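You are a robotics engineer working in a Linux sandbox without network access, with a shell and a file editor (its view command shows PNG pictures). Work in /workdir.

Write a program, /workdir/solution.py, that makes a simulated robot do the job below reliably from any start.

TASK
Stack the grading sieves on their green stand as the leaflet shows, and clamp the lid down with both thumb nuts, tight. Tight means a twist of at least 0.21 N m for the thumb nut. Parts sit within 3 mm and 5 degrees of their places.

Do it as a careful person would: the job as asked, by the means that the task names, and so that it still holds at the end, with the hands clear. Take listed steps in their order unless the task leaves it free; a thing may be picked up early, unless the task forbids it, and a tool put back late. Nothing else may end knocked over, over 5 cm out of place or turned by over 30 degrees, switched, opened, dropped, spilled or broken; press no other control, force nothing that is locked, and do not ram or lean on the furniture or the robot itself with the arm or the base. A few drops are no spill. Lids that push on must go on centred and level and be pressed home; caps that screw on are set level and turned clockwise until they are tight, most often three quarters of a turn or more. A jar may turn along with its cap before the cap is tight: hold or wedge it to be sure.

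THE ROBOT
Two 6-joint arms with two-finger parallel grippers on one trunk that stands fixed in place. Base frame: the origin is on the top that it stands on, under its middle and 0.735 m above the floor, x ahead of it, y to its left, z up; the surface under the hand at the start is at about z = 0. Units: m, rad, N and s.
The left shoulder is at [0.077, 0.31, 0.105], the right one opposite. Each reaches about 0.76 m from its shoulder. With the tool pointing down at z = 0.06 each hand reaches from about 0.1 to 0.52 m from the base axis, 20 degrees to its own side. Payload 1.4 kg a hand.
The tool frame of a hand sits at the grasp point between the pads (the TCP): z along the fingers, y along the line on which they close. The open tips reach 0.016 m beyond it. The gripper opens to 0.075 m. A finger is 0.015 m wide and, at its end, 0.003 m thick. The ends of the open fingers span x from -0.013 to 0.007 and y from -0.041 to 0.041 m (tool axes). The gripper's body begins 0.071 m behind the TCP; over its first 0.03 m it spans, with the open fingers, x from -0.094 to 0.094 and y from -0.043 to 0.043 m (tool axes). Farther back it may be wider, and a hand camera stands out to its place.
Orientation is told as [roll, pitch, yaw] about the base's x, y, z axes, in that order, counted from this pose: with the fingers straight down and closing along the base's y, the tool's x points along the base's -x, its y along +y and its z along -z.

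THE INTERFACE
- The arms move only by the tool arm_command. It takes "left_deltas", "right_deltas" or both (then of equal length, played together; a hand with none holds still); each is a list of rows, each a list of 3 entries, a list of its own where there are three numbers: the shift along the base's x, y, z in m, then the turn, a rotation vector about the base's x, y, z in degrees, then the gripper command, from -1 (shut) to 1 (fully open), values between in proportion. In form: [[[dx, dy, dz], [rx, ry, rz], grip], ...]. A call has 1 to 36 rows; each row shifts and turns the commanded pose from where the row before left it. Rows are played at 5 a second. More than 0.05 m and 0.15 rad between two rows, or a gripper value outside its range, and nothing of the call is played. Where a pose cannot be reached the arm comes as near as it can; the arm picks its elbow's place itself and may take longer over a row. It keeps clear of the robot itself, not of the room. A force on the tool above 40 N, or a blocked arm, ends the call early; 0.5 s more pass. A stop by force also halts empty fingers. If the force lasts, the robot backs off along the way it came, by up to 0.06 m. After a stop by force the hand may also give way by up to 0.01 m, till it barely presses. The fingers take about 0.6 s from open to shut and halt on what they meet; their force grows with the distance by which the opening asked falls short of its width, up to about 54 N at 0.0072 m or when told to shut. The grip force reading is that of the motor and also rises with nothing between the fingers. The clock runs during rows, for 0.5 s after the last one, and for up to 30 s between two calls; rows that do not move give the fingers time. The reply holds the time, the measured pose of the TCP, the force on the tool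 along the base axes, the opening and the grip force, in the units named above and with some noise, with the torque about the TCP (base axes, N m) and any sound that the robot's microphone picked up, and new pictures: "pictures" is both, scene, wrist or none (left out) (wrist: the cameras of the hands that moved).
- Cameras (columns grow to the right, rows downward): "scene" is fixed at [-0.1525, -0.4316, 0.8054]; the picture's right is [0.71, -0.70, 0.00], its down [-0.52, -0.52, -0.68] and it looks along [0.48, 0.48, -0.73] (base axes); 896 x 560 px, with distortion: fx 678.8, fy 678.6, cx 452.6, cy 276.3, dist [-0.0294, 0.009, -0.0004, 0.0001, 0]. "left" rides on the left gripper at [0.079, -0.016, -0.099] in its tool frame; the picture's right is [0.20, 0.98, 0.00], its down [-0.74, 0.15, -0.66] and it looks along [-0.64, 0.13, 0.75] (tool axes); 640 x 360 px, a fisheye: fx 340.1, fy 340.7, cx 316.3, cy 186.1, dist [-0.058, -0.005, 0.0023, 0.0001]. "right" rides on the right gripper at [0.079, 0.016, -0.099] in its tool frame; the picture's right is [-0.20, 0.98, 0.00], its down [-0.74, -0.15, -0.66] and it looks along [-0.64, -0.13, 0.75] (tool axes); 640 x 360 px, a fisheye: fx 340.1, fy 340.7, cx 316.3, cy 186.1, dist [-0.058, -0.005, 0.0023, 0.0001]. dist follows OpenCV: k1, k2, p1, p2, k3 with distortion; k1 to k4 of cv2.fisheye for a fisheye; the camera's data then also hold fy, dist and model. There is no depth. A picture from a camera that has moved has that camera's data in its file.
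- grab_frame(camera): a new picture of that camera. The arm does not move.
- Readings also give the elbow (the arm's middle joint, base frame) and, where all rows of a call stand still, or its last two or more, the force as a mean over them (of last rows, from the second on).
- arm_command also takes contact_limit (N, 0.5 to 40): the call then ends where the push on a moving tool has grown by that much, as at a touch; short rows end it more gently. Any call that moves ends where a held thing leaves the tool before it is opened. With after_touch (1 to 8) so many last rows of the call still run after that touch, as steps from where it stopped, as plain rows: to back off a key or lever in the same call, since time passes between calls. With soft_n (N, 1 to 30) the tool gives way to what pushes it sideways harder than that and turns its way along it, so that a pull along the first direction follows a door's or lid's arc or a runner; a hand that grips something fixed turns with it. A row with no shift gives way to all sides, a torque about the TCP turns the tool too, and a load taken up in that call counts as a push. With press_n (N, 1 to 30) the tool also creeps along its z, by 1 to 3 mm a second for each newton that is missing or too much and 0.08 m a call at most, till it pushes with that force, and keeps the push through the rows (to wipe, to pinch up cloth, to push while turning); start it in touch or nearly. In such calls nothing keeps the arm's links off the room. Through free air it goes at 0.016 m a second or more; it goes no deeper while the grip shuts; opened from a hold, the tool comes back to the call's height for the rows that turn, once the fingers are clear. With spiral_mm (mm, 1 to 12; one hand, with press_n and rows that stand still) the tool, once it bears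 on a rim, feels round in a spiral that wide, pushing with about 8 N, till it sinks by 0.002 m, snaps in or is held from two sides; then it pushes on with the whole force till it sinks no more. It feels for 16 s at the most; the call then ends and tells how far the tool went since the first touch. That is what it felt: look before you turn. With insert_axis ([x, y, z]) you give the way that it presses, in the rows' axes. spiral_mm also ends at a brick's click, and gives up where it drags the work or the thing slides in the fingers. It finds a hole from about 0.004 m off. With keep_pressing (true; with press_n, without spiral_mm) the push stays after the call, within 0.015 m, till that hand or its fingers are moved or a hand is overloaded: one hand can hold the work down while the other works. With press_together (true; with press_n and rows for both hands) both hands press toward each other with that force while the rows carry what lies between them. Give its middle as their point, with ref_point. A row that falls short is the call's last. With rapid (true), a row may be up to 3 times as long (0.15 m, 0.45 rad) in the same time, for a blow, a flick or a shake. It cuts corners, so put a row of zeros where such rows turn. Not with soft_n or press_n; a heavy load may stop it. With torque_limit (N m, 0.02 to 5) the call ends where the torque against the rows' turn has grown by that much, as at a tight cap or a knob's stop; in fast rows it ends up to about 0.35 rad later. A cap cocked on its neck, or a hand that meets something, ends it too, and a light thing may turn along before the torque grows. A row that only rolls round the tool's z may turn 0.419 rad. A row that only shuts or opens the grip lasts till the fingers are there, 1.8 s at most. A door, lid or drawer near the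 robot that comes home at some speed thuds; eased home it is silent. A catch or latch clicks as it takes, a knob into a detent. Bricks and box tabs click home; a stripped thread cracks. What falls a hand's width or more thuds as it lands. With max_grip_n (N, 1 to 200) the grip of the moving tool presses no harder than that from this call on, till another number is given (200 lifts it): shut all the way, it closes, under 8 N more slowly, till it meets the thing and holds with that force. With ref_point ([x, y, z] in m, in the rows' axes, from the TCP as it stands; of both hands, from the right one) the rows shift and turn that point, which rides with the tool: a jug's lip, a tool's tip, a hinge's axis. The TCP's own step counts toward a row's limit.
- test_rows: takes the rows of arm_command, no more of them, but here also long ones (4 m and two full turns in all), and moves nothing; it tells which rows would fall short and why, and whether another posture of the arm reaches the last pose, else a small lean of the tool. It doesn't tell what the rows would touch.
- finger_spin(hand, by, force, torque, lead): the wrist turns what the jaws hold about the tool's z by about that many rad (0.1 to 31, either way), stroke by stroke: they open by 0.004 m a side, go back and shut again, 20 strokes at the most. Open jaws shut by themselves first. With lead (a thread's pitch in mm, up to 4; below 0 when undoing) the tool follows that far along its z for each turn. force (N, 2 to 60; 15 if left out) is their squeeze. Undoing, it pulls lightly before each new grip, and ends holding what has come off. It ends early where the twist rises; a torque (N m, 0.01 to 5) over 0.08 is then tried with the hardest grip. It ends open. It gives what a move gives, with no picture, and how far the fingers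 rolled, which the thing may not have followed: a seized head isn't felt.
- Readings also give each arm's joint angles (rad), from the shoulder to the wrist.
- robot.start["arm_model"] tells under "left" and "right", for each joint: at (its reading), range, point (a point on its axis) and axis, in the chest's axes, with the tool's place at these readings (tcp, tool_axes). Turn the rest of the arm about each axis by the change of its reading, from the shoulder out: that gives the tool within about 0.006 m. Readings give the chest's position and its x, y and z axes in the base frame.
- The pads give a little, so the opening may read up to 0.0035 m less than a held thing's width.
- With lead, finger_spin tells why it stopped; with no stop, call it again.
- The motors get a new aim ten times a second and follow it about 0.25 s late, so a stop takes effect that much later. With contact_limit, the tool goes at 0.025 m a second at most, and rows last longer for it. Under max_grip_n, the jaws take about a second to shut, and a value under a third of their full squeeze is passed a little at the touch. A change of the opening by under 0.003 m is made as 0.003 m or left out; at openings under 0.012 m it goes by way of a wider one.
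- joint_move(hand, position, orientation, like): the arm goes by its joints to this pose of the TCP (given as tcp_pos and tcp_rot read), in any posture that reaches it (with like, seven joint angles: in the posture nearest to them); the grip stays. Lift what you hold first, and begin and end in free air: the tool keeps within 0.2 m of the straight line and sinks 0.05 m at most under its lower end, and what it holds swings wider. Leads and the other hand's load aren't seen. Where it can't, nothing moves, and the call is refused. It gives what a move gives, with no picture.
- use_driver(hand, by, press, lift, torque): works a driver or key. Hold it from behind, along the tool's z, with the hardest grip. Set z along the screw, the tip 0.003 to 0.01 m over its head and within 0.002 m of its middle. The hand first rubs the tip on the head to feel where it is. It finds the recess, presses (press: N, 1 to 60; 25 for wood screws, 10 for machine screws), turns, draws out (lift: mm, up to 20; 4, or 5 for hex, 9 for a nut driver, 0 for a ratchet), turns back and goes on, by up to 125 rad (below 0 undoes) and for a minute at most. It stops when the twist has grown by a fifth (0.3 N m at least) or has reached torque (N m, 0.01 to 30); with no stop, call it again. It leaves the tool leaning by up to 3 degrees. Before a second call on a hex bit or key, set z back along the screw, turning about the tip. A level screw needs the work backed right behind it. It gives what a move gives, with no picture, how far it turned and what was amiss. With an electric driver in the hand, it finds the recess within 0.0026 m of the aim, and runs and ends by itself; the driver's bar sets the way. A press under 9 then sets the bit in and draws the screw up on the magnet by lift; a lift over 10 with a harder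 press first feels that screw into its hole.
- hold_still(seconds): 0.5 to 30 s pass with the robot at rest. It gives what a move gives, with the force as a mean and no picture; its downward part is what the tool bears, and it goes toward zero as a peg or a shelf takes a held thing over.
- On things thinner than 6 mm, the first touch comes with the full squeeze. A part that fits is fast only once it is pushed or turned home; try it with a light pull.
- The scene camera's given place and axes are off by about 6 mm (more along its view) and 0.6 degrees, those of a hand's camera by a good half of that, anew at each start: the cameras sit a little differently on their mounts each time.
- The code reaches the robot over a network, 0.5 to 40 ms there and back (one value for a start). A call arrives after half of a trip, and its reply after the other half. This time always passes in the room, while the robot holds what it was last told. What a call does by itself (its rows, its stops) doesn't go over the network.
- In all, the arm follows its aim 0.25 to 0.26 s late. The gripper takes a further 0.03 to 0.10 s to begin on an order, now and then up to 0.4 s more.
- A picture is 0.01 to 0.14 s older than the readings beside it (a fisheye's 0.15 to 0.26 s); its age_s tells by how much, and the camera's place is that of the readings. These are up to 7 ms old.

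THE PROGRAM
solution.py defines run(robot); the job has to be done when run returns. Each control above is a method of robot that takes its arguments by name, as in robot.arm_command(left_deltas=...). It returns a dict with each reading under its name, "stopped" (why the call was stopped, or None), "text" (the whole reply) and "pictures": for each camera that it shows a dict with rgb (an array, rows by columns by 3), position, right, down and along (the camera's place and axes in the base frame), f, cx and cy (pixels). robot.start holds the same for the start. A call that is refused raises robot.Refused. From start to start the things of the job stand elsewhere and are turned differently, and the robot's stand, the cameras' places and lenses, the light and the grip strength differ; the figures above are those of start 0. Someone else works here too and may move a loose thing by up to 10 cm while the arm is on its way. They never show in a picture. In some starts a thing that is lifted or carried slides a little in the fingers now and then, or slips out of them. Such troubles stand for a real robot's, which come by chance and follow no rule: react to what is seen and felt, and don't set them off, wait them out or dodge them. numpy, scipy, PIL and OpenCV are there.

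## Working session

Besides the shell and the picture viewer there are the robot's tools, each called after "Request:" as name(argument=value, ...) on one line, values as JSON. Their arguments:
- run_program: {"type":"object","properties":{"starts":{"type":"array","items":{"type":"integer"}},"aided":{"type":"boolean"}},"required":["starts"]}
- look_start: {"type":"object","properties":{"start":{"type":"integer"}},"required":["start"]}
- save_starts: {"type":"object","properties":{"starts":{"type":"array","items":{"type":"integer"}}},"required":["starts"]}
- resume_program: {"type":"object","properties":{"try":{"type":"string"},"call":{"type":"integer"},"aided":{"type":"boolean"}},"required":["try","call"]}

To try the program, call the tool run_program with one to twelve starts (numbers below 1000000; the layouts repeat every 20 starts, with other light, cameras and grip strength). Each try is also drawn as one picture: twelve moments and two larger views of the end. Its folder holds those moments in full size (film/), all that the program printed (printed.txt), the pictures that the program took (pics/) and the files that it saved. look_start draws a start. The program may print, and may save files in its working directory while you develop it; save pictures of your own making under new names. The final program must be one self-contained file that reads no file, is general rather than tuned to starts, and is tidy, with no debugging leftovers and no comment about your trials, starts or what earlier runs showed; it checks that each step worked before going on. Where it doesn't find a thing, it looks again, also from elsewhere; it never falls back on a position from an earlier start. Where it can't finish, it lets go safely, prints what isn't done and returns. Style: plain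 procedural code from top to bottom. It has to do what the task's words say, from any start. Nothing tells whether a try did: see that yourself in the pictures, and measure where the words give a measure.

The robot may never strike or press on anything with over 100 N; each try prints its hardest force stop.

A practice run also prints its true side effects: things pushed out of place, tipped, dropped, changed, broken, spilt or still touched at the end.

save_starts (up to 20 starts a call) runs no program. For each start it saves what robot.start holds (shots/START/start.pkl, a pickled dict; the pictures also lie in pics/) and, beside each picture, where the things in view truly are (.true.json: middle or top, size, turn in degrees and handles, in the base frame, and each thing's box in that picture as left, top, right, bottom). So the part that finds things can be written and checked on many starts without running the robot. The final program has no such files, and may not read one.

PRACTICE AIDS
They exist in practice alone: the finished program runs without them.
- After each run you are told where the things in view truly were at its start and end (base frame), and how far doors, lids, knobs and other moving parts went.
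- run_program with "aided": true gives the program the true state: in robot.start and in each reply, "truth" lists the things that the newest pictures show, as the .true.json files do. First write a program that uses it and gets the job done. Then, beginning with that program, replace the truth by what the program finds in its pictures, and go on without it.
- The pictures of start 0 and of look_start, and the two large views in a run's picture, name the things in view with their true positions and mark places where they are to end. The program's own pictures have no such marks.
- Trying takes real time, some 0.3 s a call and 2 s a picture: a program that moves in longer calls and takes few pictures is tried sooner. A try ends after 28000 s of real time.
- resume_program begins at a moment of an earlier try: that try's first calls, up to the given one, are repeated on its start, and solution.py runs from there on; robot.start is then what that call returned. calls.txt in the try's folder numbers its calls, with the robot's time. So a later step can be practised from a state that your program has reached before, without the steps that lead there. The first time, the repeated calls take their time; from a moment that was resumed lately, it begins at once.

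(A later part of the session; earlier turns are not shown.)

```bash
cd /workdir; sed -n 700,1330p solution.py | cut -c1-130 | head -c 29500
```

```text
def arm_balls(hand, q):
    points, axes, _ = arm_chain(hand, q)
    forearm = np.linspace(points[2] + 0.03 * UP, points[3], 6)
    upper = np.linspace(points[1], points[2], 6)
    motor = points[4] + np.outer([0.01, 0.05], axes[4])
    return np.c_[np.vstack([forearm, upper, motor]), [0.045] * 12 + [0.038] * 2]


def body_gap(hand, q):
    """The room between the wrist and the first joint's axis, and between the gripper and its own arm."""
    points, _, pose = arm_chain(hand, q)
    outward = (points[4] - points[0]) @ rz(q[0])[:, 0] - 0.07
    if q[2] < 1.9:
        return outward
    column, upper = points[0] + np.outer([0.03, 0.11], UP), np.linspace(points[1], points[2], 9)[1:6]
    body = np.c_[np.vstack([column, upper]), [0.08, 0.064] + [0.036] * 5]
    own = placed(state["gripper"][hand], pose)
    apart = (np.linalg.norm(own[:, None, :3] - body[:, :3], axis=2) - body[:, 3]).min(1)
    foot = box_gap(own[:, :3], (points[0], np.eye(3)), (0.046, 0.11), 0.06)
    return min(outward, (np.minimum(apart, foot) - own[:, 3]).min())


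def arm_room(hand, pose):
    """The arm's room at a read pose, in rad or the like: to its joints' ends, its full stretch and its own body."""
    q = joints_for(hand, pose)
    room = min((q - Q_LOW).min(), (Q_HIGH - q).min(), 0.55 * (q[2] - 0.24) ** 2 - 0.03)
    return room if room < 0 else min(room, 0.06 + 9 * body_gap(hand, q))


def cylinder_gap(P, centre, radius, top):
    side, above = np.hypot(P[:, 0] - centre[0], P[:, 1] - centre[1]) - radius, P[:, 2] - top
    return np.hypot(np.maximum(side, 0), np.maximum(above, 0)) + np.minimum(np.maximum(side, above), 0)


def box_gap(P, pose, half, top):
    local = (P - pose[0]) @ pose[1]
    d = np.c_[np.abs(local[:, :2]) - half, local[:, 2] - top]
    return np.linalg.norm(np.maximum(d, 0), axis=1) + np.minimum(d.max(1), 0)


def leaflet_gap(P):
    block = compose(world["leaflet"], (LEAFLET_SLOPE[:, 0] * 0.1, LEAFLET_SLOPE))
    return box_gap(P, block, (0.1, LEAFLET_HALF), np.hypot(LEAFLET_LEAN, LEAFLET_TOP))


def gaps(balls, skip=(), brush=0.0):
    """How far each ball is from the nearest thing, but for those named. The leaflet counts as smaller by `brush`."""
    P, board = balls[:, :3], world["board"]
    found = [P[:, 2], (WALLS - (P - board[0]) @ board[1][:, :2]).min(1), np.hypot(P[:, 0], P[:, 1]) - 0.07,
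             leaflet_gap(P) + brush, box_gap(P, board, BOARD_HALF, BOARD_TOP), box_gap(P, world["stand"], PLATE_HALF, PLATE_TOP),
             cylinder_gap(P, world["stand"][0], SEAT_OUTER, SEAT_TOP)]
    found += [cylinder_gap(P, rod_foot(k), ROD_RADIUS, ROD_TOP) for k in (1, -1) if k not in skip]
    for name, pose in world["things"].items():
        if name in skip:
            continue
        if name in ORDER:
            found.append(cylinder_gap(P, pose[0], RIM_RADIUS, pose[0][2] + SIEVE_HEIGHT))
        elif name == "lid":
            found += [cylinder_gap(P, pose[0], RIM_RADIUS, pose[0][2] + LID_DISC), box_gap(P, pose, BAR_HALF, BAR_TOP),
                      cylinder_gap(P, pose[0], KNOB_RADIUS, pose[0][2] + KNOB_TOP)]
        else:
            found.append(np.linalg.norm(P - pose[0] - pose[1][:, 2] * 0.011, axis=1) - 0.016)
    return np.min(found, 0) - balls[:, 3]


def placed(balls, pose):
    return np.c_[pose[0] + balls[:, :3] @ pose[1].T, balls[:, 3]]


def clearance(hand, poses, gap, held=None):
    """For each true pose of the tool, how far the arm and its load stay from everything, also from things not yet found."""
    own = hand_balls(hand, gap, held)
    balls = np.array([np.vstack([placed(own, pose), arm_balls(hand, joints_for(hand, pose))]) for pose in poses])
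    room = gaps(balls.reshape(-1, 4)).reshape(len(poses), -1).min(1)
    room = np.minimum(room, (balls[:, :len(own), 2] - own[:, 3]).min(1) - 0.04)
    other = other_hand(hand)
    rest = np.vstack([placed(hand_balls(other, 0.075, state["held"][other])[10::4], read_pose(other)),
                      arm_balls(other, joints_for(other, read_pose(other)))])
    apart = np.linalg.norm(balls[:, ::3, None, :3] - rest[:, :3], axis=3) - balls[:, ::3, None, 3] - rest[:, 3]
    return np.minimum(room, apart.min((1, 2)) - 0.02)


# ---------------------------------------------------------------- moving

def call(name, **arguments):
    try:
        reply = getattr(state["robot"], name)(**arguments)
    except state["robot"].Refused as refusal:
        raise Mishap(f"the robot refused {name}: {refusal}") from None
    state["reading"].update({key: value for key, value in reply.items() if key.startswith(("left_", "right_"))})
    return reply


def come_to_rest(hand):
    for _ in range(6):
        before = read_pose(hand)
        call("hold_still", seconds=0.5)
        moved = difference(read_pose(hand), before)
        if np.linalg.norm(moved[:3]) < 0.0006 and np.linalg.norm(moved[3:]) < 0.003:
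            return


def still_picture(hand):
    """A wrist picture that fits the readings, although it is older than they are."""
    come_to_rest(hand)
    return call("grab_frame", camera=hand)["pictures"][hand]


def play(hand, steps, rest=0, rapid=False):
    """Sends rows, then so many still rows. A step is a read pose to go to, or a gap for the fingers."""
    rows = []
    for step in list(steps) + [None] * rest:
        pose = step if isinstance(step, tuple) else state["aim"][hand]
        if np.isscalar(step):
            state["grip"][hand] = float(np.clip(step / 0.0375 - 1, -1, 1))
        move = difference(pose, state["aim"][hand])
        parts = int(max(np.linalg.norm(move[:3]) / 0.045, np.linalg.norm(move[3:]) / (0.42 if rapid else 0.14))) + 1
        rows += [[(move[:3] / parts).tolist(), np.degrees(move[3:] / parts).tolist(), state["grip"][hand]]] * parts
        state["aim"][hand] = pose
    for i in range(0, len(rows), 36):
        reply = call("arm_command", **{hand + "_deltas": rows[i:i + 36]}, rapid=rapid)
        if reply["stopped"] or "out of reach" in reply["text"]:
            miss, state["aim"][hand] = difference(state["aim"][hand], read_pose(hand)), read_pose(hand)
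            if reply["stopped"] or i + 36 < len(rows) or np.linalg.norm(miss[:3]) > 0.02:
                raise Mishap(f"the {hand} arm did not get there ({reply['stopped'] or 'out of reach'})")


def eased(n):
    """So many shares of a way, closer together at its ends."""
    t = np.arange(1, n + 1) / n
    return t - 0.4 * np.sin(2 * np.pi * t) / (2 * np.pi)


def straight(a, b, step=0.012, turn=0.07):
    d = difference(b, a)
    n = int(max(np.linalg.norm(d[:3]) / step, np.linalg.norm(d[3:]) / turn)) + 1
    return [nudged(a, d * (i + 1) / n) for i in range(n)]


def slide(hand, pose, step=0.012):
    """Moves in a straight line to a true pose."""
    play(hand, straight(state["aim"][hand], as_read(hand, pose), step))


def settle(hand, pose, within=0.0008, tries=8):
    """Corrects what friction leaves of the way to a true pose. Returns the distance that remains."""
    goal = as_read(hand, pose)
    for i in range(tries + 1):
        miss = difference(goal, read_pose(hand))
        if i == tries or (np.linalg.norm(miss[:3]) < within and np.linalg.norm(miss[3:]) < 8 * within):
            return np.linalg.norm(miss[:3])
        aim = nudged(state["aim"][hand], 0.8 * miss)
        lead = difference(aim, goal)
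        lead *= min(1, 0.012 / (np.linalg.norm(lead[:3]) + 1e-9), 0.05 / (np.linalg.norm(lead[3:]) + 1e-9))
        play(hand, [nudged(goal, lead)], rest=1)


def joint_path(hand, corners, step=0.03, turn=0.11):
    """Read poses along straight lines in joint space, slower at the corners."""
    poses = []
    for a, b in zip(corners, corners[1:]):
        fine = [tool_pose(hand, a + (b - a) * t) for t in np.linspace(0, 1, 5)]
        moves = np.array([difference(p, q) for p, q in zip(fine, fine[1:])])
        shift, angle = np.linalg.norm(moves.reshape(-1, 2, 3), axis=2).max(0)
        n = int(4.8 * max(shift / step, angle / turn)) + 1
        poses += [tool_pose(hand, a + (b - a) * s) for s in eased(n)]
    return poses


def find_route(hand, start, goal, gap):
    """Corners of a way in joint space that keeps clear of everything, or None."""
    held = state["held"][hand]
    ends = [tool_pose(hand, q) for q in (start, goal)]
    errors = [hand_error(hand, pose)[0] for pose in ends]
    error = np.mean([np.r_[e[:3], pose[1].T @ e[3:]] for e, pose in zip(errors, ends)], 0)

    def room(qs):
        poses = [tool_pose(hand, q) for q in qs]
        found = clearance(hand, [(p + error[:3], R @ rot(error[3:])) for p, R in poses], gap, held)
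        return poses, np.minimum(found, [body_gap(hand, q) + 0.016 for q in qs])

    end_room = room([start, goal])[1]

    def passable(a, b):
        n = int(np.abs((b - a) * [1, 1, 1, 0.6, 0.5, 0.4]).sum() / 0.04) + 2
        poses, found = room([a + (b - a) * t for t in np.linspace(0, 1, n)])
        near_ends = [[r - 0.003 + 0.15 * np.linalg.norm(p - end[0]) for p, _ in poses] for r, end in zip(end_room, ends)]
        return (found >= np.minimum(np.min(near_ends, 0), 0.022)).all()

    if passable(start, goal):
        return [start, goal]
    reached = [[[start]], [[goal]]]
    for i in range(500):
        mine, theirs = reached[i % 2], reached[1 - i % 2]
        way = mine[0] if i < 60 or chance.random() < 0.4 else mine[chance.integers(len(mine))]
        q = way[-1] + (theirs[0][0] - way[-1]) * chance.random() * chance.choice([0, 0.5, 1])
        q += chance.normal(size=6) * [0.1, 0.1, 0.1, 0.15, 0.08, 0.15]
        q += np.array([0, -0.45, 0, 0.1, 0, 0]) * chance.random()
        q[2] -= 0.4 * chance.random()
        q = np.clip(q, Q_LOW + 0.03, Q_HIGH - 0.03)
        if room([q])[1][0] < 0.022 or not passable(way[-1], q):
            continue
        mine.append(way + [q])
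        for other in [theirs[0]] + sorted(theirs[1:], key=lambda w: np.abs(w[-1] - q).sum())[:2]:
            if passable(q, other[-1]):
                route = mine[-1] + other[::-1]
                return route[::-1] if i % 2 else route
    return None


def travel(hand, pose, gap=None):
    """Goes round all obstacles to a true pose."""
    start = np.clip(joints_for(hand, state["aim"][hand]), Q_LOW, Q_HIGH)
    goal = np.clip(joints_for(hand, as_read(hand, pose)), Q_LOW + 0.005, Q_HIGH - 0.005)
    route = arm_room(hand, as_read(hand, pose)) > -0.05 and find_route(hand, start, goal, max(opening(hand), gap or 0))
    if not route:
        raise Mishap(f"the {hand} arm has no free way to {np.round(pose[0], 3)}")
    play(hand, [gap] * (gap is not None) + joint_path(hand, route))


def parking_joints(hand):
    return np.array([0.9 * SIDE[hand], -0.45, 1.75, 1.3, 0, 0])


def park(hand):
    """Takes an arm out of the other's way."""
    if np.abs(joints_for(hand, state["aim"][hand]) - parking_joints(hand)).max() > 0.2:
        travel(hand, tool_pose(hand, parking_joints(hand)))


def rise(hand):
    """Lifts the hand straight up over all things and parks it, for which nothing needs to be known."""
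    p, R = state["aim"][hand]
    across = rz(np.radians(bearing(hand, p)))[:, 1]
    heights = np.linspace(p[2], max(p[2], 0.26), 7)
    play(hand, [(at_height(p, z), rot(-across * 4.4 * max(z - max(p[2], 0.13), 0)) @ R) for z in heights])
    play(hand, joint_path(hand, [joints_for(hand, state["aim"][hand]), parking_joints(hand)]))


def begin(robot):
    state.update(robot=robot, reading=dict(robot.start), looks=0, errors={hand: [] for hand in SIDE}, solved={},
                 held={hand: None for hand in SIDE}, grip={hand: 1.0 for hand in SIDE}, mount={},
                 offset={hand: (np.zeros(3), np.eye(3)) for hand in SIDE}, hints={}, trust={}, sweeps={}, mishaps=0)
    state["aim"] = {hand: read_pose(hand) for hand in SIDE}
    state["gripper"] = {hand: hand_balls(hand, 0.075, None) for hand in SIDE}
    world.clear()
    world.update(things={}, stack=[], rods={})


# ---------------------------------------------------------------- finding things in a picture
# A view is a picture whose camera pose is known: {"cam", "eye", "mask"}.

CELL = 0.002
TABLE = np.dstack(np.mgrid[0.0:0.8:CELL, -0.7:0.8:CELL])
BAND_COLOURS = {"pan": (-0.15, 0.05), "fine": (-1.0, 0.4), "medium": (0.7, -0.08), "coarse": (0.6, -0.65)}


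def from_above(view, z):
    """The picture's features as a map of the level at height z, and where that map is valid."""
    pixels = project(view["cam"], view["eye"], np.dstack([TABLE, np.full(TABLE.shape[:2], z)]))
    return sample(view["cam"]["features"], pixels), sample(view["mask"], pixels, 1) == 0


def around(reach):
    """Offsets of the cells of a map filter, as complex numbers."""
    steps = np.arange(-int(reach / CELL), int(reach / CELL) + 1) * CELL
    return steps[:, None] + 1j * steps[None, :]


def mean_over(image, shape):
    return cv2.filter2D(image.astype(np.float32), -1, (shape / np.abs(shape).sum()).astype(np.float32))


def best_cells(score, least, count, apart):
    cells = np.argwhere((score > least) & (score == maximum_filter(score, int(2 * apart / CELL))))
    return sorted(map(tuple, cells), key=lambda cell: -score[cell])[:count]


def fixture_at(xy, yaw):
    stand = np.array([xy[0], xy[1], 0.0]), rz(yaw)
    return {"stand": stand, "board": shifted(stand, -STAND_AHEAD * stand[1][:, 0])}


def find_fixture(cam):
    """Finds the board with the green stand in a scene picture, and with it the camera's exact pose."""
    view = {"cam": cam, "eye": cam["pose"], "mask": lens_mask(cam)}
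    features, valid = from_above(view, PLATE_TOP - 0.004)
    wooden = np.where(valid, features @ OFF_GREEN, 0)
    scores, yaws = [], np.radians(np.arange(-80, 91, 10))
    for yaw in yaws:
        local = around(0.14) * np.exp(-1j * yaw)
        beyond = np.array([s * part - half for part, half in zip((local.real, local.imag), PLATE_HALF) for s in (1, -1)])
        margins = [mean_over(wooden, (np.abs(side - 0.016) < 0.01) & (side == beyond.max(0))) for side in beyond]
        scores.append(np.sort(margins, 0)[:2].mean(0) - mean_over(wooden, beyond.max(0) < -0.004))
    cov, fits = np.diag([0.005 ** 2] * 3 + [0.008 ** 2] * 3 + [0.008 ** 2] * 2 + [0.06 ** 2]), []

    def model(x):
        eye, poses = nudged(cam["pose"], x), fixture_at(x[6:8], x[8])
        edges = {**stand_edges(eye[0], poses["stand"]), "board": board_edges(eye[0], poses["board"])}
        return eye, edges, solids_of("stand", poses["stand"])

    for cell in best_cells(np.max(scores, 0), 0.1, 3, 0.06):
        mean = np.r_[np.zeros(6), TABLE[cell], yaws[np.argmax([score[cell] for score in scores])]]
        fits += [fit_edges(cam, model, mean, cov, view["mask"], spread=cov * scale) for scale in (1, 2)]
    fit = max(fits, key=lambda fit: agreement(fit, fit["seen"])[0], default=None)
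    if not fit or agreement(fit, ["plate", "seat"])[1] < 0.55 or agreement(fit, ["board"])[1] < 0.3:
        return False
    world.update(fixture_at(fit["x"][6:8], fit["x"][8]))
    state["scene"] = nudged(cam["pose"], fit["x"])
    return True


def scene_view(picture):
    cam = camera(picture)
    return {"cam": cam, "eye": state["scene"], "mask": lens_mask(cam)}


def fit_thing(view, name, pose, spreads):
    """Fits one thing to a view. Returns how well it agrees (0 to 1), the points in view, and its pose."""
    loose, others = np.flatnonzero(spreads), all_solids(but=name)

    def pose_at(x):
        return nudged_thing(name, pose, np.eye(6)[:, loose] @ x)

    def model(x):
        return view["eye"], edges_of(view["eye"][0], name, pose_at(x)), solids_of(name, pose_at(x)) + others

    fit = fit_edges(view["cam"], model, np.zeros(len(loose)), np.diag(np.square(spreads)[loose]), view["mask"])
    return fit["quality"], fit["seen"][name][0], pose_at(fit["x"])


def find_leaflet(view):
    """Notes the likeliest place of the leaflet, which stands behind the board. Returns whether it is clearly seen."""
    poses = [shifted(world["board"], world["board"][1] @ [BOARD_HALF[0] + 0.03, y, 0]) for y in np.arange(-0.33, 0.34, 0.03)]
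    fits = [fit_thing(view, "leaflet", pose, [0.012, 0.015, 0, 0, 0, 0.03]) for pose in poses]
    quality, _, world["leaflet"] = max(fits, key=lambda fit: fit[0] * fit[1])
    return quality > 0.45


def ground_at(p):
    """The height of the surface under a point."""
    if box_gap(at_height(p, 0)[None], world["stand"], PLATE_HALF, 1)[0] < 0:
        return PLATE_TOP
    return BOARD_TOP * (box_gap(at_height(p, 0)[None], world["board"], BOARD_HALF, 1)[0] < 0)


def vacant(p, radius):
    """Whether a thing of this radius could lie here beside those that are known."""
    beside = [np.linalg.norm((middle_of(pose) - p)[:2]) - (NUT_RADIUS + 0.004 if name in NUTS else RIM_RADIUS)
              for name, pose in world["things"].items() if name not in world["rods"].values()]
    return min(beside + [leaflet_gap(at_height(p, 0.005)[None])[0]]) > radius - 0.01


def wood_colour(view):
    on_board = np.c_[chance.uniform(-1, 1, (600, 2)) * BOARD_HALF, np.full(600, BOARD_TOP)]
    pixels = project(view["cam"], view["eye"], world["board"][0] + on_board @ world["board"][1].T)
    found = sample(view["cam"]["features"], pixels)[sample(view["mask"], pixels, 1) == 0]
    wooden = found[(found[:, 0] > 0.2) & (found[:, 1] > -0.4)]
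    return np.median(wooden, 0) if len(wooden) > 20 else np.array([0.45, -0.15, 4.6])


def band_name(view, pose):
    """Which of the round parts this is, by the colour of its side; None if the view does not show that clearly."""
    arc = in_sight(view["eye"][0], pose, RIM_RADIUS)[0][0], 0.9
    heights = np.linspace(BAND_LOW + 0.003, BAND_HIGH - 0.003, 5)
    band = np.array([ring_edge(pose, z, RIM_RADIUS, 21, ANY, arc) for z in heights])
    pixels = project(view["cam"], view["eye"], band[..., :3])
    facing = (unit(view["eye"][0] - band[..., :3]) * band[..., 6:9]).sum(2) > 0.2
    visible = (facing & (sample(view["mask"], pixels, 1) == 0)).all(0)
    if visible.sum() < 8 or np.linalg.norm(pixels[0] - pixels[-1], axis=1).mean() < 3.5:
        return None
    colours = (sample(view["cam"]["features"], pixels)[:, visible] - wood_colour(view))[..., :2].reshape(-1, 1, 2)
    nearest = np.linalg.norm(colours - [BAND_COLOURS[name] for name in ORDER], axis=2).argmin(1)
    votes = np.bincount(nearest, minlength=len(ORDER)) / len(colours)
    if votes[0] > 0.85:
        return "pan"
    return ORDER[1 + votes[1:].argmax()] if votes[1:].max() > 0.45 else None


def ring_places(view, height, radius):
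    """Where a ring of this radius lies at this height above the board, the likeliest place first."""
    features, valid = from_above(view, BOARD_TOP + height)
    slope = np.gradient(features, axis=0) + 1j * np.gradient(features, axis=1)
    grain = (slope ** 2).sum(2)
    grain *= cv2.erode(valid.astype(np.uint8), np.ones((3, 3))) / (np.abs(grain) + 0.04 ** 2)
    offsets = around(radius + 0.01)
    ring = np.exp(-0.5 * ((np.abs(offsets) - radius) / 0.002) ** 2) * unit(offsets[..., None])[..., 0] ** 2
    score = (mean_over(grain.real, ring.real) + mean_over(grain.imag, ring.imag)) * 2 / np.pi
    places = [TABLE[cell] for cell in best_cells(score, 0.15, 10, 0.02)]
    return [at_height(p, ground_at(p)) for p in places]


def register(name, pose, quality, points):
    """Notes a find, unless a surer one has its name or its place."""
    trust = quality * np.sqrt(points)
    rivals = [other for other, at in world["things"].items()
              if other == name or (other not in NUTS and np.linalg.norm((at[0] - pose[0]) * [1, 1, 3]) < 1.6 * RIM_RADIUS)]
    if all(other not in world["stack"] and state["trust"][other] < trust for other in rivals):
        for other in rivals:
            del world["things"][other]
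        world["things"][name], state["trust"][name] = pose, trust


def find_sieves(view):
    for p in ring_places(view, SIEVE_HEIGHT - 0.001, RIM_RADIUS - 0.001):
        pose = fit_thing(view, "round part", (p, np.eye(3)), [0.003, 0.003, 0, 0, 0, 0])[2]
        name = band_name(view, pose)
        if name and name not in world["stack"]:
            quality, points, pose = fit_thing(view, name, pose, [0.002, 0.002, 0, 0, 0, 0])
            if quality > (0.6 if name == "pan" else 0.5) and points > 50:
                register(name, pose, quality, points)


def find_lid(view):
    places = sorted(ring_places(view, LID_DISC, DISC_RADIUS), key=lambda p: not vacant(p, RIM_RADIUS))[:3]
    fits = [fit_thing(view, "lid", (p, rz(yaw)), [0.003, 0.003, 0, 0, 0, 0.15])
            for p in places for yaw in np.arange(0, 3.1, 0.35)]
    quality, points, pose = max((fit for fit in fits if fit[1] > 40), key=lambda fit: fit[0], default=(0, 0, None))
    if quality > 0.62:
        register("lid", pose, quality, points)


def find_fallen(view, name):
    """Looks for a lost part that is propped up on some edge, lies on the stack or, the lid, tipped on the rods' ends."""
    seat, top = next_seat(), LID_DISC if name == "lid" else SIEVE_HEIGHT
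    heights = {BOARD_TOP + 0.01, SEAT_TOP, seat[0][2] + 0.006}
    places = [at_height(p, z) for z in heights for p in ring_places(view, z + top - BOARD_TOP, RIM_RADIUS)[:2]]
    places += [seat[0] + UP * 0.004, state["hints"][name] + UP * (BOARD_TOP + 0.01)]
    if name == "lid":
        poses = [(p, rz(yaw)) for p in places for yaw in np.arange(9) * np.pi / 9]
        for about_bar, across in product((-0.4, 0, 0.4), (-0.18, 0, 0.18)):
            R = seat[1] @ rot([about_bar, across, 0])
            poses.append((at_height(seat[0], ROD_TOP - ROD_OFFSET * abs(across)) - R[:, 2] * BAR_LOW, R))
    else:
        poses = [(p, rz(k * np.pi / 3) @ ry(0.2 * (k > 0))) for p in places for k in range(7)]
    for spread in (1, 0.5):
        spreads = np.array([0.006, 0.006, 0.004, 0.1, 0.1, 0.15 * (name == "lid")]) * spread
        fits = sorted((fit_thing(view, name, pose, spreads) for pose in poses), key=lambda fit: -fit[0] ** 2 * fit[1])
        fits = [fit for fit in fits if name == "lid" or band_name(view, fit[2]) in (name, None)]
        poses = [fit[2] for fit in fits[:4]]
    for quality, points, pose in fits[:1]:
        if quality > 0.62 and points > (170 if name == "lid" else 80):
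            register(name, pose, quality, points)


def middle_of(nut):
    return nut[0] + nut[1][:, 2] * NUT_MIDDLE


def resting_nut(middle, R, ground):
    """The pose of a nut with these axes that touches the ground and has the middle of its head over that point."""
    rims = (0, HUB_RADIUS), (HUB_HEIGHT, NUT_RADIUS), (NUT_HEIGHT, NUT_RADIUS)
    lowest = min(height * R[2, 2] - radius * np.hypot(R[0, 2], R[1, 2]) for height, radius in rims)
    return at_height(middle - R[:, 2] * NUT_MIDDLE, ground - lowest), R


def bore_darkness(view, nut):
    """How much darker than the face around it the picture is where this nut has its bore, from 0 to 1."""
    face = face_in_sight(view["eye"][0], nut)
    rings = [ring_edge(nut, face, radius, 16, ANY)[:, :3] for radius in (0.002, 0.0063)]
    inner, outer = (np.median(sample(view["cam"]["features"], project(view["cam"], view["eye"], P))[:, 2]) for P in rings)
    return np.clip((outer - inner) / 0.6, 0, 1)


def toward(eye, point, z):
    """Where the line of sight to the point has that height."""
    return eye + (point - eye) * (z - eye[2]) / (point[2] - eye[2])


def fit_nut(view, name, point, guesses=()):
    """Fits a nut seen toward that point in all ways that it can lie: on its hub or head, tipped over, or on its rim."""
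    axes = [np.eye(3), rx(np.pi)] + [rz(k * np.pi / 5) @ ry(tilt) for tilt in (0.88, np.pi / 2) for k in range(10)]
    eye, fits = view["eye"][0], [fit_thing(view, name, pose, [0.0005] * 3 + [0.02, 0.02, 0]) for pose in guesses]

    def merit(fit):
        return (fit[0] + 0.15 * bore_darkness(view, fit[2]) + 0.04 * (tilt_of(fit[2][1]) < 15)) * np.sqrt(fit[1])

    for tried, spread in ((axes[::3], 0.006), (axes, 0.003)):
        for ground in (0, BOARD_TOP, PLATE_TOP):
            middle = toward(eye, point, ground + NUT_MIDDLE)
            if any(ground_at(middle + 0.01 * rz(a)[0]) == ground for a in np.arange(4) * np.pi / 2):
                poses = [resting_nut(middle, R, ground) for R in tried]
                fits += [fit_thing(view, name, pose, [spread, spread, 0.001, 0.12, 0.12, 0]) for pose in poses]
        fit = max(fits, key=merit, default=(0, 0, (point, np.eye(3))))
        if fit[0] < 0.3:
            break
        point = middle_of(fit[2])
    return fit


def find_nuts(view):
    """Nuts are small spots that are yellower than all around them."""
    features, valid = from_above(view, 0.02)
    features = features - wood_colour(view)
    yellow = np.clip(features[..., 0] + features[..., 1] - np.abs(features[..., 1]), -0.05, 0.6) * valid
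    offsets = np.abs(around(0.05))
    score = mean_over(yellow, offsets < 0.012) - 2 * np.maximum(mean_over(yellow, np.abs(offsets - 0.04) < 0.01), 0)
    eye, spots = view["eye"][0], [at_height(TABLE[cell], 0.02) for cell in best_cells(score, 0.12, 40, 0.018)]
    spots = [toward(eye, p, PLATE_TOP + NUT_MIDDLE) if hidden(eye, p[None], solids_of("stand", world["stand"]))[0] else p
             for p in spots]
    spots = [p for p in spots if not hidden(eye, p[None], all_solids())[0] and vacant(p, NUT_RADIUS)][:5]

    def off_hint(name, point):
        return np.inf if name in world["things"] else np.linalg.norm(state["hints"].get(name, UP) - point)

    for point in sorted(spots, key=lambda p: min(off_hint(name, p) for name in NUTS) > 0.05):
        name = min(NUTS, key=lambda name: off_hint(name, point))
        known = [middle_of(world["things"][nut]) for nut in NUTS if nut in world["things"]]
        in_line = any(np.linalg.norm(np.cross(p - eye, unit(point - eye))) < NUT_RADIUS for p in known)
        if name not in world["things"] and not in_line:
            quality, points, pose = fit_nut(view, name, point)
            if quality > 0.55 and points > 20 and vacant(middle_of(pose), NUT_RADIUS):
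                world["things"][name] = pose


def survey(view):
    """Adds the things that the view shows to those that are known. Nuts wait till the yellow sieve is told from them."""
    if any(name not in world["things"] for name in ORDER):
        find_sieves(view)
    if "lid" not in world["things"]:
        find_lid(view)
    for name in PARTS:
        if view["cam"]["fisheye"] and name in state["hints"] and name not in world["things"]:
            find_fallen(view, name)
    if "medium" in world["things"] and any(name not in world["things"] for name in NUTS):
        find_nuts(view)


# ---------------------------------------------------------------- choosing grips and views
# A plan is a dict: its rating, the hand, the grip (the tool's pose in the thing's frame) and the tool's axes at the goal.

FEASIBLE, NUT_LEAN, RIGHTING, TOPPLE = 0.35, 34, 68, 108
OPEN = {"lid": 0.05, **{name: 0.036 for name in ORDER}, **{name: 0.046 for name in NUTS}}
WIDTH = {"lid": (0.021, 0.028), **{name: (0.0015, 0.007) for name in ORDER}, **{name: (0.0245, 0.032) for name in NUTS}}


def rating(hand, poses, gap, skip=(), brush=0.0):
    """How well these true poses suit: about 1 with ample room in the joints and around the arm."""
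    room = min(arm_room(hand, compose(pose, state["offset"][hand])) for pose in poses)
    if room < 0.06:
        return room
    own = hand_balls(hand, gap, None)
    balls = np.array([np.vstack([placed(own, pose), arm_balls(hand, joints_for(hand, pose))]) for pose in poses])
    wanted = np.minimum(0.003 + 0.17 * np.linalg.norm(balls[0, :, :3] - poses[0][0], axis=1), 0.03)
    leeway = (gaps(balls.reshape(-1, 4), skip, brush).reshape(len(poses), -1) / wanted).min()
    variety = 0.04 * min(state["mishaps"], 3) * chance.normal()
    return min(room / 0.2, leeway, 1) * (1 + variety) + 0.1 * min(room, 0.6) + 0.05 * min(leeway, 2)


def best(plans):
    return max(plans, key=lambda plan: plan["rating"], default={"rating": -1})


def grip_on(name, yaw, lean, side=1):
    """The tool's pose in a thing's frame: round a sieve's wall (the sieve on that side), the lid's knob or a nut's head."""
    R = tool_rot(yaw, lean)
    if name in ORDER:
        return UP * (SIEVE_HEIGHT - 0.004) + R @ [0.0025, -side * WALL_RADIUS, 0], R
    if name == "lid":
        return UP * (KNOB_TOP - 0.005) + R @ [0.002, 0, 0], R
    return UP * (NUT_MIDDLE - 0.0026 - 0.0042 * R[2, 2]) - R @ [0.002, 0, 0.005], R


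def turning_grip(yaw, lean):
    """The tool's pose round a nut on its rod: with the fingertips only, which leaves room above the lid."""
    R = tool_rot(yaw, lean)
    return UP * (NUT_MIDDLE + 0.001) - R @ [0.002, 0, 0.009], R


def pick_rating(hand, name, pose, grip, brush=0.0):
    tool = compose(pose, grip)
    return rating(hand, [tool, shifted(tool, UP * 0.06)], OPEN[name], [name], brush)


def way_in(pose):
    """From a place on the stand back to where the way in between the rods begins."""
    return [pose] + [shifted(pose, world["stand"][1] @ [-x, 0, 0.034]) for x in (0, 0.035, 0.07, 0.105)]


def next_seat():
    """The pose of the next part of the stack; the lid's is turned so that its holes meet the rods."""
    stand, count = world["stand"], len(world["stack"])
    if count == len(ORDER):
        return at_height(stand[0], SEAT_FLOOR + count * SIEVE_PITCH), stand[1] @ rz(np.pi / 2)
    below = world["things"][world["stack"][-1]] if count else stand
    return at_height((stand[0] + below[0]) / 2, SEAT_FLOOR + count * SIEVE_PITCH), np.eye(3)


def plan_sieve(name, pose):
    plans, yaws = [], range(-180, 180, 10)
    for hand
```

```bash
cd /workdir; for s in 611 613 615; do echo == $s; cat runs/059_start$s/printed.txt; ls runs/059_start$s; done; grep -n "left the tool" runs/059_start611/calls.txt | cut -c1-250; grep -il -E "thud|crack" runs/059_start61*/calls.txt; sed -n 1,5p runs/059_start611/calls.txt | cut -c1-200
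```

```text
== 611
Trying again: the left arm did not get there (stopped in row 6 (left hand): the held thing left the tool; the commanded pose is now the measured one).
The first nut took a twist of 0.58 N m.
The second nut took a twist of 0.64 N m.
The first nut took a twist of 0.64 N m.
The second nut took a twist of 0.64 N m.
The grader is stacked and both nuts are tight.
calls.txt
film
film.png
pics
printed.txt
solution.py
== 613
Trying again: the left arm has no free way to [0.254 0.262 0.091].
The first nut took a twist of 0.64 N m.
The second nut took a twist of 0.63 N m.
The first nut took a twist of 0.59 N m.
The second nut took a twist of 0.55 N m.
The grader is stacked and both nuts are tight.
calls.txt
film
film.png
pics
printed.txt
solution.py
== 615
Trying again: the pan hangs by its edge.
The first nut took a twist of 0.62 N m.
The second nut took a twist of 0.61 N m.
The first nut took a twist of 0.67 N m.
The second nut took a twist of 0.65 N m.
The grader is stacked and both nuts are tight.
calls.txt
film
film.png
pics
printed.txt
solution.py
1 2.0 s arm_command
2 5.2 s arm_command
3 7.2 s arm_command
4 10.3 s arm_command
5 15.7 s grab_frame
```

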